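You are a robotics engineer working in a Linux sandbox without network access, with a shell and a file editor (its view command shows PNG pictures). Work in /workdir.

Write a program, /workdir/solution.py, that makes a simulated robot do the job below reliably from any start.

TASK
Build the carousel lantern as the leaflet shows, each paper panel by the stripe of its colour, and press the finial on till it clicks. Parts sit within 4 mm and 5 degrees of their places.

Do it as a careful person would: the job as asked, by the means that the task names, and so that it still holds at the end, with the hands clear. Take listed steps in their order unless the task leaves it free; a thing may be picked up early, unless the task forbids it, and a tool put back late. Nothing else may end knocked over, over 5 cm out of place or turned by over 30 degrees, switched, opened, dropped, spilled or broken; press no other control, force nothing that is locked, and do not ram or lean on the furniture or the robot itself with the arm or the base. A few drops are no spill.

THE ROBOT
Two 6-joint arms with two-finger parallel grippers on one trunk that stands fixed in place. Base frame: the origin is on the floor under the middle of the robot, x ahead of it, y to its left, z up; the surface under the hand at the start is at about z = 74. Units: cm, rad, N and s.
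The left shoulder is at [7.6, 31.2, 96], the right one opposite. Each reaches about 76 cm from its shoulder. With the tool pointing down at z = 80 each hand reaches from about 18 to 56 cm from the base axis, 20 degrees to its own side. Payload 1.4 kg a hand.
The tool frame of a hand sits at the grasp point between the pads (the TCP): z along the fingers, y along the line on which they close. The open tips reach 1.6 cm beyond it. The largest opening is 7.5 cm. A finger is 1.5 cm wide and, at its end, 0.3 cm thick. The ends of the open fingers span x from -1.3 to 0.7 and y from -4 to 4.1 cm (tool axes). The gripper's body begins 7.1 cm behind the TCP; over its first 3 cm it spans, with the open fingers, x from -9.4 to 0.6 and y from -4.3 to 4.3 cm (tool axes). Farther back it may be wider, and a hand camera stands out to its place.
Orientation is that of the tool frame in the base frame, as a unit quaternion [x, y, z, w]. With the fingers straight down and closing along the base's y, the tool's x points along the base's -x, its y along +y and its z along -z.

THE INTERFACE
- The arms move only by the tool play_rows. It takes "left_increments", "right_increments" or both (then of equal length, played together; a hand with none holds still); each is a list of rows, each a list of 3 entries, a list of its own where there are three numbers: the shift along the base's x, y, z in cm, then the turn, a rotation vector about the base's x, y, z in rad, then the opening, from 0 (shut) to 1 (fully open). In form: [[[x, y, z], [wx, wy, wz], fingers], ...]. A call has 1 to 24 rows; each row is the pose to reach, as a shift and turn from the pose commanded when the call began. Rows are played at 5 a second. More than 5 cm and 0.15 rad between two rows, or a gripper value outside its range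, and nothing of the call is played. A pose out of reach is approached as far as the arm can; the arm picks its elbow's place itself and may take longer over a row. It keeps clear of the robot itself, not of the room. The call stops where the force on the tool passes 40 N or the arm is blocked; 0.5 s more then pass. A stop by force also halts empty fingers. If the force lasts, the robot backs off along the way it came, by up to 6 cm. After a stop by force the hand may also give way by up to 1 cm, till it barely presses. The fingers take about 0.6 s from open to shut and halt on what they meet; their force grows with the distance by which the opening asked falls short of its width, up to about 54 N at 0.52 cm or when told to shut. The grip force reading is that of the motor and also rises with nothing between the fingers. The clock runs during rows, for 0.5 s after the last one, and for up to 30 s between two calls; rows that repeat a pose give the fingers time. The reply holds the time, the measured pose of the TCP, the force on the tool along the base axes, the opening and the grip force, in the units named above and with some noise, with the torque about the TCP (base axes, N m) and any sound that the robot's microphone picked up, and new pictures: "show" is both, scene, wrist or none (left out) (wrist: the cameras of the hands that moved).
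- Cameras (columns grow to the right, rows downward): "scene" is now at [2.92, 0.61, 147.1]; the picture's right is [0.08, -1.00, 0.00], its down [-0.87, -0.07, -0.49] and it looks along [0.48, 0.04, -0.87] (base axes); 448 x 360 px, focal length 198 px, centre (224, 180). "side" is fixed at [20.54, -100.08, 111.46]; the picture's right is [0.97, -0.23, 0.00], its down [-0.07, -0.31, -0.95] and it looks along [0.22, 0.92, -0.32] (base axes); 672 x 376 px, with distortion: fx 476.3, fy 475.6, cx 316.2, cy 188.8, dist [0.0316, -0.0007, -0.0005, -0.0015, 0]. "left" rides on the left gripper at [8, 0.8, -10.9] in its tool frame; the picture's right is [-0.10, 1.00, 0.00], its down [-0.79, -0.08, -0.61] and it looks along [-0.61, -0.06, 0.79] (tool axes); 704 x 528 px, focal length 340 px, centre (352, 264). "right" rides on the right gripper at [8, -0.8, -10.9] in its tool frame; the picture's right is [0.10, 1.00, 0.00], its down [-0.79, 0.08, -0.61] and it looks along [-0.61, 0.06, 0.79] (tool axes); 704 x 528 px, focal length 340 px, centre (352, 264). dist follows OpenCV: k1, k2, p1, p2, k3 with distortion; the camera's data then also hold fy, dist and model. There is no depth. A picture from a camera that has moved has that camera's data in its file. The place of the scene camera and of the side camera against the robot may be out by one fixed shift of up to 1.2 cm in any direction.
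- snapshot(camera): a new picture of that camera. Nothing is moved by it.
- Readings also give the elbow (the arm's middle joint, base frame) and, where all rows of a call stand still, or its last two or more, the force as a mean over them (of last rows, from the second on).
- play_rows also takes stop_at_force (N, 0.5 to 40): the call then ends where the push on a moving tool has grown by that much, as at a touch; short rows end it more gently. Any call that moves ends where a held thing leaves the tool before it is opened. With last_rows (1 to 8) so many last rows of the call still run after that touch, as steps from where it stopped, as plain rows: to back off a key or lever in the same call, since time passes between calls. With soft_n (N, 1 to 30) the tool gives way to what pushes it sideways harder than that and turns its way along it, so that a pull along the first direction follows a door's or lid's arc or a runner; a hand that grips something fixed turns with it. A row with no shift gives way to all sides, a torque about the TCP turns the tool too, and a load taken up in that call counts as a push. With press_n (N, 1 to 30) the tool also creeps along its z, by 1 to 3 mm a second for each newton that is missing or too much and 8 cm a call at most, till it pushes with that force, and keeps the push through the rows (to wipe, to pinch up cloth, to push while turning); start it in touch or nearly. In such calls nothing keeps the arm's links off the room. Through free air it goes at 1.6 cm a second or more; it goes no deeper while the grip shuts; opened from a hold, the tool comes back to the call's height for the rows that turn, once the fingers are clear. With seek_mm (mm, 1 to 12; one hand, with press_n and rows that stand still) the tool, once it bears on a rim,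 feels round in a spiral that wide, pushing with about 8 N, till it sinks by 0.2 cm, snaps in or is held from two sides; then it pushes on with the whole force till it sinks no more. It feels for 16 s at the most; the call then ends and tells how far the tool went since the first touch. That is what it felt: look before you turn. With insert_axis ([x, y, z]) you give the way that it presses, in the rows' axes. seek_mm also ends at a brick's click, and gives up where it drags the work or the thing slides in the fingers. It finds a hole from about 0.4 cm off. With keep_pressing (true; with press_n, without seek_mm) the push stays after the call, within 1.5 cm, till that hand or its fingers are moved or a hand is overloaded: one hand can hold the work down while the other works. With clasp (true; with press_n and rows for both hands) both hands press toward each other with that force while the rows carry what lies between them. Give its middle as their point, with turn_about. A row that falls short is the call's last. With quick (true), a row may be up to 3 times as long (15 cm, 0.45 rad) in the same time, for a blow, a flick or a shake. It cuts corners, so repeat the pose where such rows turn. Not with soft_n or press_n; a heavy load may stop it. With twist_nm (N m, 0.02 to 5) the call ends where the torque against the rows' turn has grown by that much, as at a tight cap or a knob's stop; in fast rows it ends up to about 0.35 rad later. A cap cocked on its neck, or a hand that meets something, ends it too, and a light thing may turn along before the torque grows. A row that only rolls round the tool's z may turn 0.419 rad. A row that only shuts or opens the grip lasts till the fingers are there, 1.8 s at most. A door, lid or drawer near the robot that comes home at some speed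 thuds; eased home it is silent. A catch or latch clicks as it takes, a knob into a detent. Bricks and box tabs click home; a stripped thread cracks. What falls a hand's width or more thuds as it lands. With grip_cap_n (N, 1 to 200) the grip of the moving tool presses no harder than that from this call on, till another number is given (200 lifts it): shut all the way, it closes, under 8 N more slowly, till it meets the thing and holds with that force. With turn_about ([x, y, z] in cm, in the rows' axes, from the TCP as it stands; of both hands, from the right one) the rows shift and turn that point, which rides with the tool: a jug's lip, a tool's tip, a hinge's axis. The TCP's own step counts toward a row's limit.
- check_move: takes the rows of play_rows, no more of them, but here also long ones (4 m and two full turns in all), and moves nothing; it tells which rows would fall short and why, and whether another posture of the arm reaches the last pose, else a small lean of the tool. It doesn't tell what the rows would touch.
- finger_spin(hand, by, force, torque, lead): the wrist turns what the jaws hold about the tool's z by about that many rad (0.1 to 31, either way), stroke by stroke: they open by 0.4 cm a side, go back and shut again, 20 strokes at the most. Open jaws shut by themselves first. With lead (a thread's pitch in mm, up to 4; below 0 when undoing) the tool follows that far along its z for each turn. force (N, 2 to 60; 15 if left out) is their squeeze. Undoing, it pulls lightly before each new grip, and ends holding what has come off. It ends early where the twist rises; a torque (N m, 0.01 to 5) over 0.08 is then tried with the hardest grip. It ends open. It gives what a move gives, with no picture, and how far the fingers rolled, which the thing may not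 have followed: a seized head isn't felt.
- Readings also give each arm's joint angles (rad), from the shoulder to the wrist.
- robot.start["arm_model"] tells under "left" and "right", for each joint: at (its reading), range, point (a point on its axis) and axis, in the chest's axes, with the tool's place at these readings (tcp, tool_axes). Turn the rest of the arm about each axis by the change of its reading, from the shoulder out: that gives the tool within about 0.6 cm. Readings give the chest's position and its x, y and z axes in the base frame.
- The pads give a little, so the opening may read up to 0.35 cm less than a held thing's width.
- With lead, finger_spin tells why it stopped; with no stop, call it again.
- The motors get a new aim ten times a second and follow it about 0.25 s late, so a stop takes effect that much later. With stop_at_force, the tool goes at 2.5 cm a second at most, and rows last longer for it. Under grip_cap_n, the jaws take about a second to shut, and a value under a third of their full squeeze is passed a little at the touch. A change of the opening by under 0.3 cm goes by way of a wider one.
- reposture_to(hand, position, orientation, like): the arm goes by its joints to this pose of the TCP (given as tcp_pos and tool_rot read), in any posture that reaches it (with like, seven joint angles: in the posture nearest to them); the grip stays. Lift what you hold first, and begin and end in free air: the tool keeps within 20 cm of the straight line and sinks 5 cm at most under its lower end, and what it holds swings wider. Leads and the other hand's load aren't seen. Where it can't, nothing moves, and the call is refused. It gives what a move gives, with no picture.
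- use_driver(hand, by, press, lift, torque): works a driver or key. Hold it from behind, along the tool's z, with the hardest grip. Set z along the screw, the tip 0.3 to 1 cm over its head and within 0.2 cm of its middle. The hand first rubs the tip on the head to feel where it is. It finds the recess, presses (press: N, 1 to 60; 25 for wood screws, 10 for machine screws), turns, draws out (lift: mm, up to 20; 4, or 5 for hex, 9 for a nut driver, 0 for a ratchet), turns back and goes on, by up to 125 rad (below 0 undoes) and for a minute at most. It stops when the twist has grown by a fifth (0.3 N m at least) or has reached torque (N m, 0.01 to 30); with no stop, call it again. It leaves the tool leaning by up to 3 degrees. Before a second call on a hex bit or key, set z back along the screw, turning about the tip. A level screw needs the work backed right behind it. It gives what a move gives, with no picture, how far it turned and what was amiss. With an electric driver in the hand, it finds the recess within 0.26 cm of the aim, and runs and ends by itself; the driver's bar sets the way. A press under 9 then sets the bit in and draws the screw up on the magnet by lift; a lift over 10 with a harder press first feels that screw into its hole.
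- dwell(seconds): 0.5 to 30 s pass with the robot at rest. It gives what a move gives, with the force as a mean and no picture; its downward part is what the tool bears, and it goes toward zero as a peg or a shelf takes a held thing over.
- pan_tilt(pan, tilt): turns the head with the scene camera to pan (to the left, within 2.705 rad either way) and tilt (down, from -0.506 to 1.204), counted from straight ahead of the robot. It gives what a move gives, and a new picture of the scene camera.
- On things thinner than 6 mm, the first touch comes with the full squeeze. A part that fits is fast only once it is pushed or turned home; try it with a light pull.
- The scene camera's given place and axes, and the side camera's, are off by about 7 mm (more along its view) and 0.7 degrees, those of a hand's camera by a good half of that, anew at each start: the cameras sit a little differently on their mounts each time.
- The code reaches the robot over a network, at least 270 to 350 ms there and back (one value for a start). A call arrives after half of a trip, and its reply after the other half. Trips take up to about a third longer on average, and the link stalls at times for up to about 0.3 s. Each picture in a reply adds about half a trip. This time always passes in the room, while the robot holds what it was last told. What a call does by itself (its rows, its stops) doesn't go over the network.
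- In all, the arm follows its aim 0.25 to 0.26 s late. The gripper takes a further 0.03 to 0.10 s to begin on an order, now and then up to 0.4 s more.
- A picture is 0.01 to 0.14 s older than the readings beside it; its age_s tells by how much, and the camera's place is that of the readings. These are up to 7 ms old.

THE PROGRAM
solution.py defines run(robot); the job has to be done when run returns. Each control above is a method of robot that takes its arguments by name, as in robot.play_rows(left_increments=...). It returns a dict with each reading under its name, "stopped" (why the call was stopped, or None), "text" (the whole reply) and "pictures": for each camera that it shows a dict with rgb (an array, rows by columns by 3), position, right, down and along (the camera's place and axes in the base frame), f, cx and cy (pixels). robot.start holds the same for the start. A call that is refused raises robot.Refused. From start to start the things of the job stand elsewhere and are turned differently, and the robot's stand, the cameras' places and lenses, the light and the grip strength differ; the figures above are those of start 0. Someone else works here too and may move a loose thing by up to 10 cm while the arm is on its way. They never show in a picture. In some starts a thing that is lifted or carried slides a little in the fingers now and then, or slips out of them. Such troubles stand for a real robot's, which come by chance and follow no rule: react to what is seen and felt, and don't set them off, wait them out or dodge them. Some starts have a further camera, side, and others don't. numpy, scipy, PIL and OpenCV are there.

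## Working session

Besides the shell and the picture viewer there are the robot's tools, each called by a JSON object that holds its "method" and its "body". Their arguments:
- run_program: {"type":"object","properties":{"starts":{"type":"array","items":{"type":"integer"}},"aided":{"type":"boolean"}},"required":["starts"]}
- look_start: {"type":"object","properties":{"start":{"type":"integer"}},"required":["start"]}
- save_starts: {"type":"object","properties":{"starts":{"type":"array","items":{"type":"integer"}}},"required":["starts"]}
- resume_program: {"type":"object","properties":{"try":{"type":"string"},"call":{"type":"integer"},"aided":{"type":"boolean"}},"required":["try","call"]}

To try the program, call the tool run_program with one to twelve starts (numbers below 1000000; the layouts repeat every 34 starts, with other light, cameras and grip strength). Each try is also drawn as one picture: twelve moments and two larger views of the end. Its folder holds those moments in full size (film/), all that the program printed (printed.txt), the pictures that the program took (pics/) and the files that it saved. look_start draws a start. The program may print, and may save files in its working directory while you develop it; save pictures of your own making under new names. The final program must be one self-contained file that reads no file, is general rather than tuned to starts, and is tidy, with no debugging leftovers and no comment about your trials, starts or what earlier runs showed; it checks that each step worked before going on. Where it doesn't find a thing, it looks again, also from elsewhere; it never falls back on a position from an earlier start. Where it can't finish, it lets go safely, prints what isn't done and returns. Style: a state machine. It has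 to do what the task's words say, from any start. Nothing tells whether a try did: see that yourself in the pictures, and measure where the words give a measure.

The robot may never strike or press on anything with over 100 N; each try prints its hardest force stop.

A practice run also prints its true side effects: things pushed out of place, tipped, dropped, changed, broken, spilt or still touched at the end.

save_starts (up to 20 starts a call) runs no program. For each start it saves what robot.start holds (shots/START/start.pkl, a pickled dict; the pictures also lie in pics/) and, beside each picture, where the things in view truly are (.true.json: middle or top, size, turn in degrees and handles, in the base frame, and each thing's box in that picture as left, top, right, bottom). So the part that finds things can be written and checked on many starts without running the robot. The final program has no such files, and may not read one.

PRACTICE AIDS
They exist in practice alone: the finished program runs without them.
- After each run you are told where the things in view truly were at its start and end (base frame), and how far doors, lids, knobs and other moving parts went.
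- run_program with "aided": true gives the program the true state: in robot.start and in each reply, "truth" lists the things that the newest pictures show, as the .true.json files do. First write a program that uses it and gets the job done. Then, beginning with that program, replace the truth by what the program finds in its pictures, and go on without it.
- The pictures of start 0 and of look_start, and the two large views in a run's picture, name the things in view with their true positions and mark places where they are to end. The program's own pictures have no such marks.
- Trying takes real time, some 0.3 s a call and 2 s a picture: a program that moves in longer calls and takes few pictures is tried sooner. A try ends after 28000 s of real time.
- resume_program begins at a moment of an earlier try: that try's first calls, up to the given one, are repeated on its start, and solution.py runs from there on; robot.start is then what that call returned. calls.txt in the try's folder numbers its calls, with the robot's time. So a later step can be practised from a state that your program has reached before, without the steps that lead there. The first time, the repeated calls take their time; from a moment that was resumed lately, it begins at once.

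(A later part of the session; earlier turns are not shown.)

```bash
cd /workdir; cat src/parts.py
```

```text
# ---------------------------------------------------------------- the parts, and how they may be held

UNNOTICED = np.array([0.08, 0.08, 0.08, 0.008, 0.008, 0.008])      # how far anything may have shifted unseen
SLIDE = np.array([0.1, 0.03, 0.1, 0.006, 0.04, 0.006])             # how a part shifts between the pads (tool axes)
SNUG = np.array([0.03, 0.03, 0.01, 0.003, 0.003, 0.02])            # the play of a tenon in its hole
ON_EDGE = (0.4, 0.22)                                              # how a part on uneven ground is raised and tilted


@contextlib.contextmanager
def supposing(thing, T, is_placed=False):
    """For a while the thing counts as standing at this pose."""
    before = thing.parent, thing.local, thing.is_placed
    thing.parent, thing.local, thing.is_placed = None, T, is_placed
    try:
        yield
    finally:
        thing.parent, thing.local, thing.is_placed = before


def resting(height, count=1, span=2 * math.pi, lean=0.0):
    """A way to rest on a level surface: with the origin this high, leaning so far, and turned in equal steps."""
    yaws = (np.arange(count) - (count - 1) / 2) * span / count
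    return [np.array([pose(height * UP, rot_z(yaw) @ rot_y(lean)) for yaw in yaws])]


class Thing(Body):
    """Something on the table. It is searched for in steps of `step`; its height and tilt vary by `wobble`."""

    proof, hue_proof = GOOD_FIT, 0.25     # how well its outline and its colours have to fit where it is first found

    def __init__(self, kit, name, shape, rests, step, wobble=(0.003, 1e-4)):
        super().__init__(kit.world, name, shape)
        self.kit, self.rests, self.step, self.wobble = kit, rests, step, wobble
        self.balls = shape_balls(shape)
        self.is_stowed = False      # it stands in a hole or a slot, and moves only with its parent
        self.is_placed, self.last_seen = False, None
        self.slid = HERE            # how far the robot has slid it

    def all_balls(self, T):
        """Balls that fill the thing and its riders when it has this pose."""
        return np.vstack([moved_balls(T @ local, member.balls) for member, local in self.family()])

    def forget(self):
        """It is not where it was thought to be."""
        self.last_seen = self.pose()[:3, 3]
        self.parent, self.local, self.is_stowed, self.is_snug = None, None, False, False

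    def on_the_level(self, shift, turn, wobble):
        """The covariance of a move over the surface that the thing stands on."""
        return self.spread((shift, shift, wobble[0], wobble[1], wobble[1], turn), pose(self.pose()[:3, 3]))

    def leeway(self):
        """Covariances of how it may have moved since it was last seen: as a rule, and at worst."""
        return self.on_the_level(0.08, 0.008, (0.003, 1e-4)), self.on_the_level(1.2, 0.1, self.wobble)

    def is_sure(self):
        base = self.kit.base
        return self.is_known() and base.is_known() and np.trace(self.world.doubt(base, self)[:3, :3]) < 0.45 ** 2


class Grip:
    """A tool pose in a part's frame that puts the pads, this far beyond the TCP, on a point."""

    def __init__(self, point, yaw, pitch, depth, cost=0.0, roll=0):
        R = down(yaw * DEGREE, pitch * DEGREE, roll * DEGREE)
        self.pose, self.cost = pose(np.array(point, float) - depth * R[:, 2], R), cost + abs(roll) / 6


class Part(Thing):
    """A piece of the lantern. Its `tips` go `entry` deep into its place; it is lifted by `lift` to come free."""

    sides, width, spare, force = 24, 1.0, 2.4, 54
    lift, entry, tips = 2.0, 1.0, [(0.0, 0.0, 0.0)]
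    aim = (0.08, 0.08, 0.2, 0.03, 0.03, 0.3)      # how well it is lined up over its place
    ways_in = ("plain", "stir")
    fits_snugly, has_flanks = False, True

    def __init__(self, kit, name, shape, rests, step=0.8, wobble=(0.03, 0.005)):
        super().__init__(kit, name, shape, rests, step, wobble)
        self.turns = [pose(turn=rot_z(2 * math.pi * k / self.sides)) for k in range(self.sides)]
        self.mouth = pose(np.mean(self.tips, 0))
        self.home, self.bad_holds = None, []
        body = Solids([(shape, HERE)])
        hand = kit.rig.arms[0].hand_balls(self.width + self.spare)
        self.grips = [g for g in self.ways_to_hold() if body.gap(moved_balls(g.pose, hand)) > 0.25]

    def ways_to_hold(self):
        raise NotImplementedError

    def places(self):
        """The poses in which the part may end."""
        raise NotImplementedError

    def next_places(self):
        return self.places()

    def bearers(self):
        """The things to be measured when the part goes to its place."""
        return [self.kit.base]

    def squared(self, hold):
        """What becomes of a hold when the pads have centred the part and turned it square to themselves."""
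        across = hold[:3, 1] * [1.0, 1.0, 0.0]
        across = unit(across if self.sides > 4 else across * (np.abs(across) == np.abs(across).max()))
        R, pads = rot(np.cross(hold[:3, 1], across)) @ hold[:3, :3], apply(hold, UP)
        return pose(pads - (pads @ across) * across - R[:, 2], R)

    def come_square(self, arm):
        """Takes in that the part lies flat between the pads of the hand that holds it."""
        hold = self.squared(inv(self.local))
        pads = pose(apply(hold, UP), np.array([np.cross(hold[:3, 1], UP), hold[:3, 1], UP]).T)
        A = adjoint(inv(pads))
        firmness = np.square([0.0, 1 / 0.06, 0.0, self.has_flanks / 0.012, 0.0, (self.sides <= 4) / 0.012])
        self.world.measure(arm, self, inv(hold), (A.T * firmness) @ A, np.zeros(6))

    def nearest_place(self, goal):
        """The end pose, as now known, that is most like this one."""
        place = min(self.places(), key=lambda T: distance(T, goal))
        if self.sides > 4:
            return place @ pose(turn=rot_z(yaw_of(inv(place) @ goal)))
        return min((place @ turn for turn in self.turns), key=lambda T: angle(T, goal))

    def over(self, goal):
        """How far the tips are from where they belong: the most that one is off to the side, and too high."""
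        miss = apply(inv(goal) @ self.pose(), self.tips) - self.tips
        return float(np.hypot(miss[:, 0], miss[:, 1]).max()), float(miss[:, 2].max())

    def is_in(self, goal):
        aside, height = self.over(goal)
        return aside < 0.35 and height < self.entry - 0.27

    def is_right(self):
        """Whether it sits in its place, with a margin to what is asked."""
        goal, middle = self.nearest_place(self.pose()), pose(self.balls[:, :3].mean(0))
        return (max(distance(goal, self.pose()), distance(goal @ middle, self.pose() @ middle)) < 0.33
                and angle(goal, self.pose()) < 4.5 * DEGREE)

    def leeway(self):
        unnoticed = self.spread(UNNOTICED)
        if isinstance(self.parent, Arm):
            slide = self.spread(SLIDE, self.parent.tool)
            return slide + 0.1 * unnoticed, 30 * slide
        if self.is_stowed:
            return (0.1 * unnoticed, 0 * unnoticed) if self.is_snug else (unnoticed, 9 * unnoticed)
        return unnoticed, self.on_the_level(1.0, 0.1, ON_EDGE)


class Light(Part):
    sides, width, spare, force, entry, proof = 36, 3.6, 2.0, 30, WELL_DEPTH, 0.74
    aim = (0.08, 0.08, 0.2, 0.04, 0.04, 0.3)

    def ways_to_hold(self):
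        return [Grip((0, 0, 1.25 + 0.004 * abs(pitch)), 0, pitch, 1.2, abs(pitch - 20) / 20, roll)
                for pitch in (-30, -15, 0, 15, 28, 38, 46) for roll in (0, -9, 9, -17, 17)]

    def places(self):
        wells = [self.kit.base.pose() @ pose((0, y, -WELL_DEPTH)) for y in (-WELL, WELL)]
        taken = [light.pose() for light in self.kit.lights if light.is_placed and light is not self]
        return [well for well in wells if all(distance(well, T) > 2.5 for T in taken)]


class Spindle(Part):
    width, lift, entry, tips = 1.6, TENON + 1.0, TENON, [(0.0, 0.0, -TENON)]
    ways_in, fits_snugly = ("stir",), True

    def ways_to_hold(self):
        return [Grip((0, 0, 1.9), 0, pitch, 0.6, abs(pitch - 28) / 20) for pitch in (-30, -15, 15, 28, 38, 46, 78)]

    def places(self):
        return [self.kit.base.pose()]


class Carousel(Part):
    width, lift, entry, tips = 1.4, 4.5, 1.5, [(0.0, 0.0, -1.5)]

    def ways_to_hold(self):
        return [Grip((0, 0, 1.3), 0, pitch, 0.9, abs(pitch - 15) / 20) for pitch in (0, 15, 28, 38, 46)]

    def places(self):
        return [pose(apply(self.kit.spindle.pose(), SPINDLE_HEIGHT * UP), self.kit.base.pose()[:3, :3])]

    def bearers(self):
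        return [self.kit.base, self.kit.spindle]


class Post(Part):
    sides, width, spare, lift, entry, tips = 1, 1.8, 2.0, TENON + 1.0, TENON, [(0.0, 0.0, -TENON)]
    aim = (0.08, 0.08, 0.2, 0.03, 0.03, 0.025)
    ways_in, fits_snugly = ("stir", "lean"), True

    def ways_to_hold(self):
        return [Grip((0, 0, z), yaw, pitch, 0.3, z / 5 + abs(pitch - 28) / 25) for yaw in (0, 90, 180, 270)
                for z in (4, 6.5, 9, 11.5) for pitch in (-70, -55, -40, -20, 0, 15, 28, 40, 52, 65, 78)]

    def places(self):
        sockets = [self.kit.base.pose() @ pose(turn=rot_z(k * QUARTER)) @ pose((-SOCKET, SOCKET, 0)) for k in range(4)]
        taken = [post.pose() for post in self.kit.posts if post.is_placed and post is not self]
        return [socket for socket in sockets if all(distance(socket, T) > 2.5 for T in taken)]

    def next_places(self):
        """The socket that is hardest to get at from the rack's side, while few posts are in the way."""
        side = math.copysign(0.5, self.kit.rack.pose()[1, 3])
        return [max(self.places(), key=lambda T: T[0, 3] - side * T[1, 3])]


class Panel(Part):
    sides, width, spare, lift, entry = 2, 0.35, 2.4, 3.6, POST_HEIGHT
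    tips = [(0.0, -PANEL_HALF, 0.0), (0.0, PANEL_HALF, 0.0)]
    aim = (0.06, 0.08, 0.2, 0.015, 0.03, 0.008)
    ways_in = ("plain", "rock", "plain", "stir")

    def __init__(self, kit, colour):
        super().__init__(kit, colour + " panel", panel_shape(colour), resting(0.17, 24, lean=QUARTER), 1.2)
        self.colour = colour

    def ways_to_hold(self):
        return [Grip((0, y, PANEL_HEIGHT - 0.7), 90, pitch, 0.8, abs(y) / 4 + abs(pitch - 15) / 40)
                for y in (-4.5, -2.2, 0, 2.2, 4.5) for pitch in (-45, -30, -15, 0, 15, 30, 45, 55, 65, 75)]

    def places(self):
        return [self.kit.base.pose() @ pose(turn=rot_z(STRIPES.index(self.colour) * QUARTER)) @ pose((SOCKET, 0, 0))]


class Frame(Part):
    sides, width, spare, lift, entry = 4, 1.8, 2.4, 2.5, 1.3
    tips = [(x, y, 0.0) for x in (-SOCKET, SOCKET) for y in (-SOCKET, SOCKET)]
    aim = (0.1, 0.1, 0.2, 0.015, 0.015, 0.01)

    def ways_to_hold(self):
        return [Grip((x, 0, 0.62 + 0.003 * pitch), 0, pitch, 1.25, abs(pitch - 10) / 20)
                for x in (-3.1, 2.4) for pitch in (0, 12, 24, 36)]

    def places(self):
        return [self.kit.base.pose() @ pose((0, 0, POST_HEIGHT))]


class Finial(Part):
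    width, spare, entry, proof, has_flanks = 2.8, 2.0, 1.0, 0.78, False

    def ways_to_hold(self):
        return [Grip((0, 0, 2.05), 0, pitch, 0.8, abs(pitch - 10) / 20) for pitch in range(-105, 121, 15)]

    def places(self):
        return [self.kit.frame.pose() @ pose((0, 0, FRAME_THICKNESS))]

    def bearers(self):
        return [self.kit.base, self.kit.frame]


class Bar(Part):
    """The rack's bar, which holds the posts and serves as a handle."""

    sides, width, spare, lift = 2, 3.2, 2.0, 0.0

    def ways_to_hold(self):
        return [Grip((x, 0, 1.35), 0, pitch, 0.9, abs(pitch - 20) / 20)
                for x in (-9.5, -5.8, 0, 5.8, 9.5) for pitch in (0, 15, 28, 40)]


class Kit:
    """All things on the table, and the search for them in a picture."""

    def __init__(self, rig):
        self.rig, self.world = rig, rig.world
        self.trunk = Body(self.world, "trunk", trunk_shape())
        self.world.put(self.trunk, HERE, np.zeros(6))
        self.table = Thing(self, "table", table_shape(), resting(0.0, 5, 0.25), 2.0)
        self.table.proof = FAIR_FIT
        self.leaflet = Thing(self, "leaflet", leaflet_shape(), resting(0.0, 9, 0.9, 0.49), 2.0, (0.3, 0.02))
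        self.base = Thing(self, "base", base_shape(), resting(BASE_TOP - TABLE_Z, 36), 1.5)
        self.rack = Thing(self, "rack", rack_shape(), resting(BOARD_TOP - TABLE_Z, 36), 1.5)
        self.tray = Thing(self, "tray", tray_shape(), resting(BOARD_TOP - TABLE_Z, 9, 1.2), 1.5)
        self.lights = [Light(self, "tea light %d" % k, light_shape(), resting(0.0)) for k in (1, 2)]
        self.spindle = Spindle(self, "spindle", spindle_shape(), resting(0.8, 24, lean=QUARTER))
        self.carousel = Carousel(self, "carousel", carousel_shape(), resting(5.8) + resting(3.6), 1.0, (0.7, 0.06))
        self.posts = [Post(self, "post %d" % k, post_shape(), resting(0.9, 36, lean=QUARTER)) for k in (1, 2, 3, 4)]
        self.panels = [Panel(self, colour) for colour in RACK_ORDER]
        self.frame = Frame(self, "top frame", frame_shape(), resting(0.9, 12, QUARTER), 1.0, (0.4, 0.05))
        self.finial = Finial(self, "finial", finial_shape(), resting(0.0) + resting(1.35, 16, lean=QUARTER))
        self.steps = [self.lights, [self.spindle], [self.carousel], self.posts, self.panels, [self.frame], [self.finial]]
        self.parts = [part for step in self.steps for part in step]

        self.stow(Bar(self, "rack's bar", bar_shape(), []), self.rack, pose((0, BAR_Y, 0)), 0.1 * SNUG)
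        self.stow(self.spindle, self.rack, pose((*SPINDLE_AT, TENON + 0.05)), 1.3 * SNUG)
        for post, x in zip(self.posts, RACK_SLOTS):
            self.stow(post, self.rack, pose((x, BAR_Y, TENON + 0.05)), 1.3 * SNUG)
        self.stow_panels()

    def stow(self, part, parent, local, sigma, is_snug=True):
        self.world.put(part, local, sigma, parent)
        part.is_stowed, part.is_snug = True, is_snug

    def stow_panels(self):
        for panel, x in zip(self.panels, RACK_SLOTS):
            self.stow(panel, self.rack, pose((x, PANEL_Y, 0)), (0.08, 0.12, 0.02, 0.002, 0.03, 0.01), False)

    def sort_panels(self, picture):
        """Tells by their colours which panel stands in which slot of the rack."""
        slots = np.array([inv(picture.camera.pose()) @ panel.pose() for panel in self.panels])
        scores = {panel: picture.colour_score(panel.shape.spots[panel.shape.spots[:, 2] > 10], slots, 1.0)
                  for panel in self.panels}
        self.panels[:] = max(itertools.permutations(self.panels),
                             key=lambda order: sum(scores[panel][k] for k, panel in enumerate(order)))
        log('  order', [p.colour for p in self.panels], np.array([scores[p] for p in self.panels]))  #D
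        self.stow_panels()

    def fix(self, part):
        """The part is in its place for good."""
        if part.fits_snugly:
            self.stow(part, self.base, inv(self.base.pose()) @ part.nearest_place(part.pose()), SNUG)
        part.is_placed = part.is_stowed = True

    def to_do(self):
        return [part for part in self.parts if not part.is_placed]

    def next_parts(self):
        """What is left of the first step that is not done."""
        steps = [[part for part in step if not part.is_placed] for step in self.steps]
        return next((step for step in steps if step), [])

    def loose(self):
        """What stands about by itself, the big things first."""
        parts = [part for part in self.parts if not part.is_stowed and not isinstance(part.parent, Arm)]
        return [self.base, self.rack, self.tray] + parts

    def loose_near(self, point):
        return [thing for thing in self.loose() if thing.is_known()
                and balls_gap(moved_balls(thing.pose(), thing.balls), np.array([[*point[:2], TABLE_Z, 0.0]])) < 13.0]

    def on_the_table(self, points):
        if not self.table.is_known():
            return np.ones(len(points), bool)
        return (np.abs(apply(inv(self.table.pose()), points)[:, :2]) < TABLE_HALF).all(1)

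    def grid(self, step, centre=None):
        """Points of the table within the robot's view, or near a point."""
        low, high = ((17, -75), (85, 62)) if centre is None else (centre[:2] - 13, centre[:2] + 13)
        points = np.mgrid[low[0]:high[0]:step, low[1]:high[1]:step, TABLE_Z:TABLE_Z + 1].reshape(3, -1).T
        return points[self.on_the_table(points)]

    def carriers(self, thing, points):
        """For points of the table: the height of the surface that this thing would find there, and whose it is."""
        heights, owners = np.full(len(points), TABLE_Z), np.full(len(points), None)
        boards = [(self.tray, BOARD_HALF), (self.rack, BOARD_HALF)]
        for carrier, half in boards + [(self.base, BASE_HALF)] * (thing.last_seen is not None):
            if isinstance(thing, Part) and carrier.is_known():
                on = (np.abs(apply(inv(carrier.pose()), points)[:, :2]) < half).all(1)
                heights[on], owners[on] = carrier.pose()[2, 3], carrier
        return heights, owners

    def resting_poses(self, thing, rest, points):
        """The poses in which a thing rests in this way at these points of the table."""
        points = np.column_stack([points[:, :2], self.carriers(thing, points)[0]])
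        poses = np.tile(rest, (len(points), 1, 1))
        poses[:, :3, 3] += np.repeat(points, len(rest), 0)
        return poses

    def beside(self, thing):
        """The solids of all else that stands on the table."""
        return Solids([(b.shape, b.pose()) for b in self.world.things()
                       if not b.rides_on(thing) and b not in (self.table, self.trunk)])

    def guesses(self, picture, thing, centre=None):
        """The likeliest poses of a thing by the colours in a picture, where no other thing stands; the best first."""
        others, points, found = self.beside(thing), self.grid(thing.step, centre), []
        for rest in thing.rests:
            some = picture.likeliest(thing, self.resting_poses(thing, rest, points), thing.step)
            log('    guess', thing.name, [(round(s, 2), *T[:2, 3].round().tolist()) for s, T in some])  #D
            if isinstance(thing, Part):
                some = [(score, T) for score, T in some if others.gap(moved_balls(T, thing.balls)) > -0.9
                        and picture.frames(apply(T, thing.balls[:, :3])).all()]
            found += [(score, T) for score, T in some if score > 0.7 * some[0][0]]
        return [T for _, T in sorted(found, key=lambda guess: -guess[0])]

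    def discover(self, picture, thing, centre=None):
        """Searches a picture for a thing and measures it; the world stays as it is if the thing is not found."""
        options = []
        for T in self.guesses(picture, thing, centre):
            heights, owners = self.carriers(thing, around(T[:3, 3], 1.7))
            wobble = np.maximum(thing.wobble, ON_EDGE) if np.ptp(heights) > 0.1 else thing.wobble
            with supposing(thing, T):
                sighting = Sighting(picture, thing, thing.on_the_level(thing.step, 0.12, wobble))
            log('      try', T[:3, 3], np.degrees(tilt_of(T)), sighting.found, sighting.found and sighting.colour())  #D
            if sighting.found > thing.proof and sighting.colour() > thing.hue_proof:
                options.append((0.06 * tilt_of(T) - sighting.found, T, sighting, owners[-1]))
        if options:
            _, T, sighting, owner = cheapest(options)
            self.world.put(thing, T, np.zeros(6))
            sighting.take_in(True)
            if owner in (self.rack, self.base):
                self.world.attach(thing, owner)
            log('    FOUND', thing.name, sighting.found, show(thing.pose()))  #D
        return bool(options)

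    def spot(self, picture, thing):
        """Measures a thing where it is thought to be or, if it is loose and not there, nearby."""
        if not thing.is_known():
            return self.discover(picture, thing)
        found = picture.locate(thing)
        if found is False and thing in self.loose():
            return self.discover(picture, thing, thing.pose()[:3, 3])
        return found
```

```bash
cd /workdir; cat src/choice.py; cat src/debug.py src/truth.py
```

```text
# ---------------------------------------------------------------- choosing hands and grips

HOVER = 1.8
NOBODY = np.zeros((0, 4))
PASSING = 7.0      # the cost of passing a part from hand to hand
MEETING = np.array([36.0, 0.0, 102.0])


def effort(room, *tools, lenient=False):
    """A cost for having the tool at all these poses; infinite where it cannot be."""
    joints = [room.arm.joints_for(T) for T in tools]
    cost = max(strain(room.arm, q, 0.025 if lenient else 0.055) for q in joints)
    for q in joints if cost < math.inf else ():
        gap = room.gap(q)
        if gap < (-0.15 if lenient else 0.05):
            return math.inf
        cost += 1.5 * max(0.0, 0.8 - gap)
    return cost


def picks(part):
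    """The ways in which the part can be taken, the best first: cost, arm, hold and grip.

    A hold is the tool's pose in the part's frame.
    """
    found = []
    for arm in part.kit.rig.arms:
        room = Room(arm, part.width + part.spare, ignore=[part], partner=NOBODY)
        for grip, turn in itertools.product(part.grips, part.turns):
            tool = part.pose() @ turn @ grip.pose
            if arm.margin(arm.joints_for(tool)) > 0.0:
                cost = effort(room, tool, backed_off(tool), shifted(tool, part.lift * UP))
                cost += sum(4.0 for bad in part.bad_holds if distance(bad, tool) < 2.0 and angle(bad, tool) < 0.35)
                if cost < math.inf:
                    found.append((cost + grip.cost, arm, turn @ grip.pose, grip))
    return sorted(found, key=lambda option: option[0])


class Placing:
    """The ways in which the hands can get a part to one of some places."""

    def __init__(self, part, places):
        self.part, self.places, self.rig = part, places, part.kit.rig
        self.rooms = {arm: Room(arm, part.width + part.spare / 2, ignore=[part], partner=NOBODY) for arm in self.rig.arms}
        self.hands = {arm: arm.hand_balls(part.width + part.spare) for arm in self.rig.arms}
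        self.by_grip = {}

    def direct(self, arm, hold, lenient=False):
        """The least cost of placing the part with this hold, and the part's pose then."""
        options = []
        for goal in (place @ turn for place in self.places for turn in self.part.turns):
            tool = goal @ hold
            above = shifted(tool, (self.part.entry + HOVER) * UP)
            options.append((effort(self.rooms[arm], tool, backed_off(tool, 2.5), above, lenient=lenient), goal))
        return cheapest(options)

    def cost(self, arm, grip):
        if (arm, grip) not in self.by_grip:
            self.by_grip[arm, grip] = self.direct(arm, self.part.squared(grip.pose))[0]
        return self.by_grip[arm, grip]

    def least_cost(self, enough=2.5):
        """The cost of placing the part in the best grip for that, or in one that is good enough."""
        least = math.inf
        for grip, arm in itertools.product(sorted(self.part.grips, key=lambda grip: grip.cost), self.rig.arms):
            if least > enough:
                least = min(least, self.cost(arm, grip))
        return least

    def passing(self, starts, limit=math.inf):
        """The best way on from one of these (cost, arm, hold) by the other hand.

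        Gives the cost, that arm and hold, the other hand's hold and the part's pose when it is passed.
        """
        part, best, tried = self.part, (limit,), 0
        if min((start[0] for start in starts), default=math.inf) + PASSING >= limit:
            return (math.inf,)
        pairs = [(cost + PASSING + grip.cost + self.cost(self.rig.other(arm), grip), arm, hold, turn @ grip.pose)
                 for cost, arm, hold in starts for grip in part.grips for turn in part.turns[::1 + part.sides // 12]]
        for cost, arm, hold, new_hold in sorted(pairs, key=lambda pair: pair[0])[:4000]:
            if cost + 1.0 >= best[0] or tried > 40:
                break
            if self.has_room(arm, hold, new_hold):
                price, *meeting = self.meeting(arm, hold, new_hold)
                best, tried = cheapest([best, (cost + price, arm, hold, new_hold, *meeting)]), tried + 1
        return best if len(best) > 1 else (math.inf,)

    def passing_twice(self, starts):
        """The same, where the part has to come back to the first hand in a new hold."""
        new_holds = [turn @ grip.pose for grip in self.part.grips for turn in self.part.turns[::1 + self.part.sides // 6]]
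        for cost, arm, hold in starts[:8] if self.least_cost() < math.inf else ():
            middles = [(cost + PASSING, self.rig.other(arm), new) for new in new_holds if self.has_room(arm, hold, new)]
            for _ in range(4):
                best = self.passing(middles)
                if best[0] == math.inf:
                    break
                price, *meeting = self.meeting(arm, hold, best[2])
                if price < math.inf:
                    return best[0] + price, arm, hold, best[2], *meeting
                middles = [middle for middle in middles if middle[2] is not best[2]]
        return (math.inf,)

    def has_room(self, giver, hold, new_hold):
        """Whether both hands can have hold of the part at once, and each can back off."""
        return all(balls_gap(moved_balls(backed_off(hold, one), self.hands[giver]),
                             moved_balls(backed_off(new_hold, two), self.hands[self.rig.other(giver)])) > 1.5
                   for one, two in ((0.0, 0.0), (0.0, BACK_OFF), (BACK_OFF, 0.0)))

    def meeting(self, giver, hold, new_hold):
        """The best pose of the part for the other hand to take it in: cost and pose."""
        taker, part = self.rig.other(giver), self.part
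        easy = [down(-0.9 * SIDE[arm.hand], 0.8) @ T[:3, :3].T for arm, T in ((giver, hold), (taker, new_hold))]
        mean = Rotation.from_matrix(easy).mean().as_matrix()
        options = []
        for scatter in RANDOM.normal(size=(300, 6)).clip(-2, 2) * [4.0, 4.0, 3.0, 0.5, 0.5, 0.5]:
            T = pose(MEETING + scatter[:3], rot(scatter[3:]) @ mean) @ pose(-(hold[:3, 3] + new_hold[:3, 3]) / 2)
            cost = strain(giver, giver.joints_for(T @ hold)) + 0.6 * tilt_of(T)
            if cost < math.inf:
                options.append((cost + strain(taker, taker.joints_for(T @ new_hold)), T))
        for cost, T in sorted(options, key=lambda option: option[0])[:25]:
            for arm, mine, theirs in ((giver, hold, new_hold), (taker, new_hold, hold)):
                if cost < math.inf:
                    waiting = self.rig.other(arm)
                    partner = waiting.balls(waiting.joints_for(T @ theirs), waiting.hand_balls(part.width))
                    room = Room(arm, part.width + part.spare, ignore=[part], partner=partner)
                    cost += effort(room, T @ mine, backed_off(T @ mine))
            if cost < math.inf and self.rooms[giver].solids.gap(moved_balls(T, part.balls)) > 2.0:
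                return cost, T
        return (math.inf,)

    def best_way(self, starts, direct):
        best = cheapest([direct, self.passing(starts, direct[0])])
        return best if best[0] < math.inf else self.passing_twice(starts)

    def best_pick(self):
        """The best way to begin: cost, arm and hold."""
        starts = picks(self.part)
        direct = cheapest([(cost + self.cost(arm, grip), arm, hold) for cost, arm, hold, grip in starts])
        return self.best_way([start[:3] for start in starts[:60]], direct)[:3]


# ---------------------------------------------------------------- choosing how to slide the rack or the base

SLIDES = sorted(((x, y, 0.0) for x in np.arange(-12.0, 3.0, 2.0) for y in np.arange(-10.0, 11.0, 2.5) if x or y),
                key=np.linalg.norm)


def can_slide(carrier, goal):
    """Whether the carrier gets to this pose over the table without running into anything."""
    kit = carrier.kit
    others, table = kit.beside(carrier), Solids([(b.shape, b.pose()) for b in (kit.table, kit.trunk) if b.is_known()])
    least = min(others.gap(carrier.all_balls(carrier.pose())) - 0.05, 1.0)
    for share in np.linspace(0.0, 1.0, int(distance(carrier.pose(), goal)) + 2)[1:]:
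        balls = carrier.all_balls(between(carrier.pose(), goal, share))
        if others.gap(balls) < least or table.gap(balls + [0, 0, 1.5, 0]) < 1.0:
            return False
    return bool(kit.on_the_table(balls[:, :3]).mean() > 0.9)


def best_handle(carrier, goal):
    """The best way to drag the carrier to this pose by something that sits in it: cost, arm, handle and hold."""
    options = []
    for handle in (member for member, _ in carrier.family() if member.is_snug and member.parent is carrier):
        for cost, arm, hold, _ in picks(handle)[:40]:
            for share in (0.5, 1.0, 1.15):
                with supposing(carrier, between(carrier.pose(), goal, share)):
                    room, tool = Room(arm, handle.width + handle.spare, ignore=[handle], partner=NOBODY), handle.pose() @ hold
                    cost += effort(room, tool, backed_off(tool)) / 3
            options.append((cost + 0.5 * (tool[2, 3] - TABLE_Z), arm, handle, hold))
    return cheapest(options)


def best_slide(carrier, hardship, enough):
    """Where to slide the carrier so that the hardship (a cost) is least; None if it is best left where it is."""
    options = [(hardship(), None)]
    for shift in SLIDES if options[0][0] > enough else ():
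        price, goal = 1.0 + 0.5 * np.linalg.norm(shift), shifted(carrier.pose(), shift)
        if price + enough / 2 > cheapest(options)[0]:
            break
        if can_slide(carrier, goal):
            with supposing(carrier, goal):
                cost = price + hardship()
            log('  slide', carrier.name, np.array(shift), cost)  #D
            if cost < cheapest(options)[0] and best_handle(carrier, goal)[0] < math.inf:
                options.append((cost, goal))
    return cheapest(options)[1]


def hardest_placing(kit):
    """The cost of the hardest of all placings that are yet to come."""
    worst = 0.0
    with contextlib.ExitStack() as built:
        for part in kit.to_do():
            place = part.next_places()[0]
            if worst < math.inf:
                worst = max(worst, Placing(part, [place]).least_cost())
            built.enter_context(supposing(part, place, True))
    return worst

import pickle as _pk, os as _os, time as _time, zlib as _zl
_LOG=open('log.txt','a')
_T=[0.0];_N=[0]
def log(*a):
    with np.printoptions(precision=1,suppress=True,linewidth=200):
        print('%4.0f'%_T[0],*[('%.2f'%x if isinstance(x,float) else x) for x in a],file=_LOG,flush=True)
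def show(T):
    return 'mm[%.1f %.1f %.1f] deg[%.1f %.1f %.1f]'%(*10*T[:3,3],*np.degrees(rotvec(T[:3,:3])))
def dump_state(rig):
    w=rig.world
    return dict(P=w.covariance.copy(),arms=[dict(errors=a.errors.copy(),read=a.read,play=a.play,opening=a.opening,aim=a.aim,trail=a.trail.copy(),lean=a.lean,grip=a.grip,held=a.held and a.held.name) for a in rig.arms],
        bodies=[(n.name,None if n.parent is None else getattr(n.parent,'name',None) or n.parent.hand,n.local,n.slots.start) for n in w.nodes if isinstance(n,Body)])
def instrument(robot):
    class Spy:
        Refused=getattr(robot,'Refused',Exception);start=robot.start;rig=None;calls=0;truth=None
        def __getattr__(s,name):
            def f(**k):
                s.calls+=1;r=getattr(robot,name)(**k)
                if 't' in r: _T[0]=r['t']
                if name=='snapshot': s.data=r['pictures'][k['camera']];s.cam=k['camera'];s.truth=r.get('truth')
                else:
                    ex=[l for l in r['text'].split('\n') if l and not l.startswith(('left_','right_','chest','head','t:','right joints','left joints','right joints allow','left joints allow'))]
                    if ex or r.get('stopped'): log('NOTE call',s.calls,name,ex,r.get('stopped'))
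                return r
            return f
    spy=Spy();init=Picture.__init__;loc=Picture.locate
    def pinit(self,world,*a):
        init(self,world,*a);_N[0]+=1;self.n=_N[0]
        open('p%03d.pkl'%self.n,'wb').write(_zl.compress(_pk.dumps(dict(cam=spy.cam,data={k:v for k,v in spy.data.items() if k!='rgb'},state=dump_state(world.arms[0].rig),rgb=spy.data['rgb'] if spy.cam=='scene' else None,call=spy.calls,truth=spy.truth)),1))
        log('  PIC',self.n,spy.cam,'call',spy.calls)
    def ploc(self,body,*a,**k):
        M=inv(self.camera.pose())@body.pose();f=loc(self,body,*a,**k)
        if f is not None: log('    see' if f else '    MISS',body.name,'%.2f chi %.0f len %.0f'%self.last,show(inv(M)@inv(self.camera.pose())@body.pose()) if f else '')
        return f
    Picture.__init__=pinit;Picture.locate=ploc
    return spy

def kit_from_truth(rig,things):
    kit=Kit(rig);w=rig.world;g=lambda n:[t for t in things if t['name']==n];flat=[.1,.1,.005,1e-4,1e-4,.01]
    P=lambda t,z,dy=90:pose([*t['centre'][:2],z],rot_z((t['yaw']+dy)*DEGREE))
    w.put(kit.base,P(g('lantern base')[0],BASE_TOP),flat)
    ps=sorted(g('grooved post'),key=lambda t:t['centre'][0]);sp=g('bamboo spindle')[0];R=P(dict(sp,yaw=ps[0]['yaw']),BOARD_TOP)@pose([-8.7,11.5,0]);w.put(kit.rack,R,flat)
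    tx,ty=round((R[0,3]-1.5)/5)*5+21,round((R[1,3]+.5)/5)*5-32
    w.put(kit.table,pose([tx,ty,74]),[.3,.3,0,0,0,.003]);w.put(kit.leaflet,pose([tx+1,ty+2,74],rot_y(.5)),[1,1,0,0,0,.03])
    for b,t in zip(kit.lights,g('tea light')):
        T=P(t,t['centre'][2]-.9)
        if t['tilt']>8:
            u=inv(R)[:3,:3]@(T[:3,3]-R[:3,3]);u=np.sign(u)*(abs(u/[12.5,16.5,99])==abs(u/[12.5,16.5,99]).max());T=pose(t['centre'],rot(np.cross(UP,R[:3,:3]@u)*t['tilt']*DEGREE))@pose([0,0,-.9])
        w.put(b,T,[.2,.2,.1,.003+t['tilt']*.012,.003+t['tilt']*.012,.001])
        if t['centre'][2]>75.65: w.attach(b,kit.rack)
    for t in g('carp carousel'): w.put(kit.carousel,P(t,t['centre'][2]+.67),[.2,.2,.3,.06,.06,.001])
    for t in g('top frame'): w.put(kit.frame,P(t,t['centre'][2]-.9),[.2,.2,.2,.04,.04,.02])
    for t in g('lotus finial'): w.put(kit.finial,P(t,t['centre'][2]-2) if t['tilt']<45 else pose(t['centre'],rot_z(t['yaw']*DEGREE)@rot_y(1.57))@pose([0,0,-2]),[.2,.2,.1,.005,.005,.001])
    tr=[t for t in g('bamboo board') if t['centre'][1]<0];w.put(kit.tray,P(tr[0],BOARD_TOP) if tr else pose([tx-19.5,ty-31,BOARD_TOP]),[.5,.5,.01,1e-4,1e-4,.03])
    return kit
```

```bash
cd /workdir; cat src/vision.py
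```

```text
# ---------------------------------------------------------------- pictures

def tone_match(hsv, tone):
    """How well (0 to 1) colours fit tones, given as rows of TONE_TABLE."""
    off = np.abs((hsv[..., 0] - tone[..., 0] + 180.0) % 360.0 - 180.0)
    fit = np.minimum((tone[..., 1] - off) / 6.0,
                     np.minimum(hsv[..., 1] - tone[..., 2], hsv[..., 2] - tone[..., 4]) / 0.1)
    fit = np.minimum(fit, np.minimum(tone[..., 3] - hsv[..., 1], tone[..., 5] - hsv[..., 2]) / 0.1)
    return np.clip(fit + 0.5, 0.0, 1.0)


def open_ended(table):
    table = table.copy()
    table[:, [2, 4]] -= table[:, [2, 4]] <= 0.0
    table[:, [3, 5]] += table[:, [3, 5]] >= 1.0
    return table


TONE_LIMITS = open_ended(TONE_TABLE)
LEAST_OUTLINE, SEARCH_REACH = 45.0, 40.0      # pixels
SURPRISE = 25.0                               # the misfit beyond which a thing counts as moved
FAIR_FIT, GOOD_FIT = 0.4, 0.62                # shares of an outline that lie on edges of the picture


def sample(image, uv, border=0.0):
    uv = uv.astype(np.float32)
    return cv2.remap(image, uv[..., 0], uv[..., 1], cv2.INTER_LINEAR, borderValue=border)


def camera_pose(data):
    axes = np.array([data["right"], data["down"], data["along"]], float).T
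    return pose(data["position"], Rotation.from_matrix(axes).as_matrix())


class Picture:
    """A picture, and the finding and measuring of things in it."""

    def __init__(self, world, camera, data, grey_part):
        self.world, self.camera = world, camera
        self.focal, self.centre = data["f"], np.array([data["cx"] - 0.5, data["cy"] - 0.5])
        rgb = np.asarray(data["rgb"], np.float32) / 255.0
        self.size = np.array(rgb.shape[1::-1])
        grey = self.project(apply(inv(camera.pose()), grey_part))
        cast = np.median(sample(rgb, np.clip(grey, 1, self.size - 2)[None])[0], 0) + 0.02
        burnt = np.clip((rgb.min(2, keepdims=True) - 0.85) / 0.1, 0.0, 1.0)
        self.rgb = rgb * (burnt + (1 - burnt) * np.clip(cast[1] / cast, 0.87, 1.15) ** 0.8).astype(np.float32)
        self.hsv = cv2.cvtColor(self.rgb, cv2.COLOR_RGB2HSV)
        self.maps = {}

    def project(self, points):
        return points[..., :2] / np.maximum(points[..., 2:], 0.5) * self.focal + self.centre

    def inside(self, uv, border=4):
        return ((uv > border) & (uv < self.size - 1 - border)).all(-1)

    def tone_map(self, tone, blur):
        key = (tone, round(blur, 1))
        if key not in self.maps:
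            if (tone, 0) not in self.maps:
                self.maps[tone, 0] = tone_match(self.hsv, TONE_LIMITS[tone])
            self.maps[key] = cv2.GaussianBlur(self.maps[tone, 0], (0, 0), max(blur, 0.3))
        return self.maps[key]

    def hidden(self, points, body):
        """Which of these points the arms hide, or things other than this body and its riders."""
        eye = self.camera.pose()[:3, 3]
        others = Solids([(b.shape, b.pose()) for b in self.world.things() if not b.rides_on(body)])
        balls = np.vstack([arm.balls() for arm in self.world.arms])
        balls = balls[np.linalg.norm(balls[:, :3] - eye, axis=1) > balls[:, 3] + 2.5]
        return others.hide(points, eye, 0.04) | balls_hide(balls, points, eye, 0.15)

    def frames(self, points):
        seen = apply(inv(self.camera.pose()), points)
        return self.inside(self.project(seen), 10) & (seen[:, 2] > 6.0)

    # ---- the search by colour

    def colour_score(self, spots, poses, blur):
        """For many poses of a body in the camera's frame: how well its spots' colours fit (up to 1)."""
        score = np.zeros(len(poses))
        for k in range(0, len(poses), 10000):
            some = poses[k:k + 10000].astype(np.float32)
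            uv = self.project(spots[:, :3].astype(np.float32) @ some[:, :3, :3].transpose(0, 2, 1) + some[:, None, :3, 3])
            for tone in np.unique(spots[:, 3]).astype(int):
                alike = spots[:, 3] == tone
                score[k:k + 10000] += sample(self.tone_map(tone, blur), uv[:, alike], 0.1) @ spots[alike, 4]
        return score / np.maximum(spots[:, 4], 0.0).sum()

    def likeliest(self, body, poses, step, count=4):
        """The few poses, some steps apart, at which the colours fit best and the body would be in sight."""
        seen, spots = inv(self.camera.pose()) @ poses, spots_of(body)
        framed = self.inside(self.project(seen[:, :3, 3])) & (seen[:, 2, 3] > 6.0)
        poses, seen, found = poses[framed], seen[framed], []
        if len(poses):
            score = self.colour_score(spots, seen, min(0.3 * step * self.focal / np.median(seen[:, 2, 3]), 5.0))
            while len(found) < count and score.max() > 0.25:
                T, best = poses[score.argmax()], float(score.max())
                score[np.linalg.norm(poses[:, :3, 3] - T[:3, 3], axis=1) < 2.0 + step] = 0.0
                if self.hidden(apply(T, spots[spots[:, 4] > 0, :3]), body).mean() < 0.7:
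                    found.append((best, T))
        return found

    def colour_fit(self, spots, seen, doubt):
        """The best fit by colour near a pose in the camera's frame, and its score."""
        root = np.linalg.cholesky(doubt)
        g = np.eye(3)[:2] @ seen[:3, :3] * self.focal / max(seen[2, 3], 5.0)
        rows = np.vstack([np.hstack([np.tile(v, (len(spots), 1)), np.cross(spots[:, :3], v)]) for v in g]) @ root
        spread = rows.T @ rows / len(rows)
        width = max(math.sqrt(np.trace(spread)) / 2, 1.0)
        tries = RANDOM.normal(size=(1500, 6)) * 1.3
        while True:
            twists = tries @ root.T
            poses = np.tile(np.eye(4), (len(tries), 1, 1))
            poses[:, :3, :3] = Rotation.from_rotvec(twists[:, 3:]).as_matrix()
            poses[:, :3, 3] = twists[:, :3] + np.cross(twists[:, 3:], twists[:, :3]) / 2
            poses = seen @ poses
            score = self.colour_score(spots, poses, min(width / 2, 6.0) if width > 1.0 else 0.5)
            order = np.argsort(0.004 * np.square(tries).sum(1) - score)
            if width <= 1.0:
                return poses[order[0]], float(score[order[0]])
            width /= 1.4
            jitter = np.linalg.cholesky(np.linalg.inv(4 * np.eye(6) + 3 * spread / width ** 2))
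            tries = np.repeat(tries[order[:25]], 24, 0) + RANDOM.normal(size=(600, 6)) @ jitter.T

    # ---- the measuring by edges

    def outline(self, body, seen):
        """The edge points of a body and its snug riders that are in sight when it has this pose in the camera's frame."""
        eye, family, edges = inv(seen)[:3, 3], body.family(), []
        for k, (member, T) in enumerate(family):
            if member is body or member.is_snug:
                own = member.shape.edges(apply(inv(T), eye))
                edges.append(np.hstack([apply(T, own[:, :3]), own[:, 3:6] @ T[:3, :3].T, own[:, 6:9] @ T[:3, :3].T,
                                        own[:, 9:] + [0, 300 * k]]))
        edges = np.vstack(edges)
        points = apply(seen, edges[:, :3])
        edges = edges[self.inside(self.project(points)) & (points[:, 2] > 3.0)]
        edges = edges[~Solids([(member.shape, T) for member, T in family]).hide(edges[:, :3], eye, -0.015)]
        return Outline(self, edges[~self.hidden(apply(self.camera.pose() @ seen, edges[:, :3]), body)], seen)

    def fit(self, body, prior, doubt):
        """The body's pose in the camera's frame by its edges, with the outline there; None if it is out of sight."""
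        seen, search = prior, doubt
        outline = self.outline(body, seen)
        if outline.length() < LEAST_OUTLINE:
            return None
        if outline.spread(search) > SEARCH_REACH / 3:
            spots = spots_of(body)
            spots = spots[~self.hidden(apply(self.camera.pose() @ prior, spots[:, :3]), body)]
            if np.maximum(spots[:, 4], 0.0).sum() > 3.0:
                seen = self.colour_fit(spots, seen, doubt)[0]
                search = np.linalg.inv(np.linalg.inv(doubt) + outline.stiffness() / 3.0 ** 2)
                outline = self.outline(body, seen)
        for _ in range(2):
            if outline.length() >= LEAST_OUTLINE and outline.spread(search) > 1.0:
                seen = seen @ screw(outline.best_shift(search, SEARCH_REACH))
                search = np.linalg.inv(np.linalg.inv(search) + outline.stiffness() / 1.0 ** 2)
                outline = self.outline(body, seen)
        if outline.length() < LEAST_OUTLINE:
            return None
        firmness = np.linalg.inv(doubt)
        for width in (1.6, 1.2, 0.9, 0.7):
            information, pull, _ = outline.match(width)
            seen = seen @ screw(np.linalg.solve(information + firmness, pull + firmness @ unscrew(inv(seen) @ prior)))
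            outline = Outline(self, outline.edges, seen)
        return seen, outline

    def locate(self, body):
        """Measures a body where it is thought to be, give or take its leeway, and updates the world with it.

        Gives True if it is there, False if it is not, and None where too little of it is in sight.
        """
        near, far = body.leeway()
        sighting = Sighting(self, body, near)
        if sighting.seen is None:
            return None
        if sighting.found < GOOD_FIT or sighting.has_moved:
            wider = Sighting(self, body, near + far)
            if wider.found > max(GOOD_FIT, sighting.found + 0.08) and wider.length > 0.6 * sighting.length:
                sighting = wider
        self.last = (sighting.found, sighting.surprise, sighting.length)  #D
        if sighting.has_moved and sighting.length < 2 * LEAST_OUTLINE:
            return None
        if sighting.found < (GOOD_FIT if sighting.has_moved else FAIR_FIT):
            return False
        sighting.take_in(sighting.has_moved)
        return True


def spots_of(body):
    """The coloured spots of a body and its riders."""
    return np.vstack([np.hstack([apply(T, member.shape.spots[:, :3]), member.shape.spots[:, 3:]])
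                      for member, T in body.family()])


class Sighting:
    """What a picture tells of a body that may have moved by so much (a covariance) since it was last seen."""

    def __init__(self, picture, body, leeway):
        self.picture, self.body, self.leeway = picture, body, leeway
        self.seen, self.found = None, 0.0
        prior = inv(picture.camera.pose()) @ body.pose()
        doubt = body.world.doubt(picture.camera, body)
        fit = picture.fit(body, prior, doubt + leeway)
        if fit is not None:
            self.seen, outline = fit
            self.information, self.pull, self.found = outline.match(0.7)
            told = self.information @ unscrew(inv(prior) @ self.seen) + self.pull
            self.jump = (np.linalg.solve(self.information + np.linalg.inv(doubt + leeway), told)
                         - np.linalg.solve(self.information + np.linalg.inv(doubt), told))
            self.has_moved, self.length = told @ self.jump > SURPRISE, outline.length()
            self.surprise = told @ self.jump  #D

    def colour(self):
        """How well the colours fit where the outline was found."""
        spots = spots_of(self.body)
        points = apply(self.picture.camera.pose() @ self.seen, spots[:, :3])
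        spots = spots[self.picture.frames(points) & ~self.picture.hidden(points, self.body)]
        return float(self.picture.colour_score(spots, self.seen[None], 0.5)[0]) if (spots[:, 4] > 0).any() else 0.0

    def take_in(self, has_moved):
        world, slots = self.body.world, self.body.slots
        if has_moved:
            world.covariance[slots, slots] += self.leeway
        world.measure(self.picture.camera, self.body, self.seen, self.information, self.pull)


class Outline:
    """Edge points as a picture shows them, and how they would move with the body."""

    def __init__(self, picture, edges, seen):
        self.picture, self.edges = picture, edges
        R, points = seen[:3, :3], apply(seen, edges[:, :3])
        self.uv = picture.project(points)
        along = (picture.project(points + 0.01 * edges[:, 3:6] @ R.T) - self.uv) * 100.0
        self.step = np.linalg.norm(along, axis=1) + 1e-9
        self.along = along / self.step[:, None]
        self.normal = self.along[:, ::-1] * [-1.0, 1.0]
        inward = picture.project(points + 0.01 * edges[:, 6:9] @ R.T) - self.uv
        self.normal *= np.where((inward * self.normal).sum(1) < 0.0, -1.0, 1.0)[:, None]
        tilt = -(self.normal * points[:, :2]).sum(1) / points[:, 2]
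        g = np.column_stack([self.normal, tilt]) @ R * (picture.focal / points[:, 2:])
        self.rows = np.hstack([g, np.cross(edges[:, :3], g)])
        self.number = np.unique(edges[:, 10], return_inverse=True)[1]
        self.weight = np.minimum(self.step, 5.0) / np.maximum(self.crowd(), 1.0) ** 3

    def crowd(self):
        """More than 1 for points that lie too near to another edge to be told from it."""
        crowd = np.ones(len(self.uv))
        if len(self.uv):
            i, j = cKDTree(self.uv).query_pairs(5.0, output_type="ndarray").T
            close = ((self.number[i] != self.number[j]) & (np.abs((self.along[i] * self.along[j]).sum(1)) > 0.9)
                     & (np.abs(((self.uv[i] - self.uv[j]) * self.normal[i]).sum(1)) < 2.2))
            crowd[i[close]] = crowd[j[close]] = 2.0
        return crowd

    def length(self):
        return float(self.weight.sum())

    def stiffness(self):
        return (self.rows.T * self.weight) @ self.rows / self.length()

    def spread(self, doubt):
        return math.sqrt(np.percentile(((self.rows @ doubt) * self.rows).sum(1), 90))

    def profiles(self, reach, step, some=slice(None)):
        """Across each edge point: offsets, the contrast there, and how much it looks like this edge."""
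        pad = int(round(2.0 / step))
        count = int(math.ceil(reach / step))
        offsets = np.arange(-count - pad, count + pad + 1) * step
        uv = self.uv[some, None] + offsets[:, None] * self.normal[some, None]
        colours = sum(sample(self.picture.rgb, uv + shift * self.along[some, None]) for shift in (-1.2, 0, 1.2)) / 3
        rise = colours[:, pad + 1:len(offsets) - pad + 1] - colours[:, pad - 1:-pad - 1]
        contrast = np.linalg.norm(rise, axis=2) / (2 * step) * self.picture.inside(uv[:, pad:-pad], 1)
        tone = tone_match(cv2.cvtColor(colours[:, 2 * pad:], cv2.COLOR_RGB2HSV),
                          TONE_LIMITS[self.edges[some, 9].astype(int), None])
        peak = contrast >= cv2.dilate(contrast, np.ones((1, 3), np.uint8))
        self.blind = (colours.min((1, 2)) > 0.85) | (colours.max((1, 2)) < 0.07)
        return offsets[pad:-pad], contrast, peak * contrast / (contrast + 0.03) * (0.3 + 0.7 * tone)

    def best_shift(self, doubt, reach):
        """The twist within this doubt that lays the outline best on the picture's edges."""
        some = np.unique(np.searchsorted(np.cumsum(self.weight), (np.arange(220) + 0.5) * self.length() / 220))
        root = np.linalg.cholesky(doubt)
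        rows = self.rows[some] @ root
        width = min(self.spread(doubt), reach / 3)
        offsets, _, likeness = self.profiles(3.5 * width + 2.0, 1.0, some)
        likeness = np.square(likeness).astype(np.float32)
        spread = rows.T @ rows / len(rows)
        tries = np.vstack([np.zeros(6), RANDOM.normal(size=(2500, 6)) * 1.2])
        width = max(width / 2.5, 0.8)
        while True:
            span = int(2 * width) + 1
            padded = np.pad(likeness, ((0, 0), (span, span)))
            table = np.max([padded[:, k:k + len(offsets)] * math.exp(-0.5 * ((k - span) / width) ** 2)
                            for k in range(2 * span + 1)], 0)
            at = np.clip(np.rint(tries @ rows.T - offsets[0]).astype(int), 0, len(offsets) - 1)
            score = table[np.arange(len(rows)), at].mean(1) - 0.004 * np.square(tries).sum(1)
            best = tries[np.argsort(-score)[:30]]
            if width <= 0.6:
                return root @ best[0]
            width /= 1.35
            jitter = np.linalg.cholesky(np.linalg.inv(4 * np.eye(6) + 2 * spread / width ** 2))
            tries = np.vstack([best, np.repeat(best, 25, 0) + RANDOM.normal(size=(750, 6)) @ jitter.T])

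    def match(self, width):
        """What the nearest edges in the picture tell of the pose, and the share of points that have one."""
        offsets, contrast, likeness = self.profiles(2.5 * width + 0.5, 0.5)
        at = (likeness * np.exp(-0.5 * (offsets / (1.5 * width)) ** 2))[:, 1:-1].argmax(1) + 1
        k = np.arange(len(at))
        a, b, c = contrast[k, at - 1], contrast[k, at], contrast[k, at + 1]
        self.miss = offsets[at] + np.clip(0.25 * (a - c) / np.minimum(a - 2 * b + c, -1e-6), -0.3, 0.3)
        self.sure = np.clip((likeness[k, at] - 0.1) / 0.3, 0.0, 1.0)
        weight = self.weight * self.sure / (1 + (self.miss / (0.6 * width)) ** 2) ** 2 / (4.0 * 0.35 ** 2)
        rows = np.column_stack([self.rows, self.miss])
        shared = np.zeros((self.number.max() + 1, 7))
        np.add.at(shared, self.number, rows * weight[:, None])
        total = (rows.T * weight) @ rows - (shared.T / (np.bincount(self.number, weight) + 1 / 0.25 ** 2)) @ shared
        hits = self.sure * (np.abs(self.miss) < 0.9)
        found = float(self.weight @ hits / (self.weight @ (1 - 0.7 * self.blind * (1 - hits))))
        return total[:6, :6], total[:6, 6], found
```

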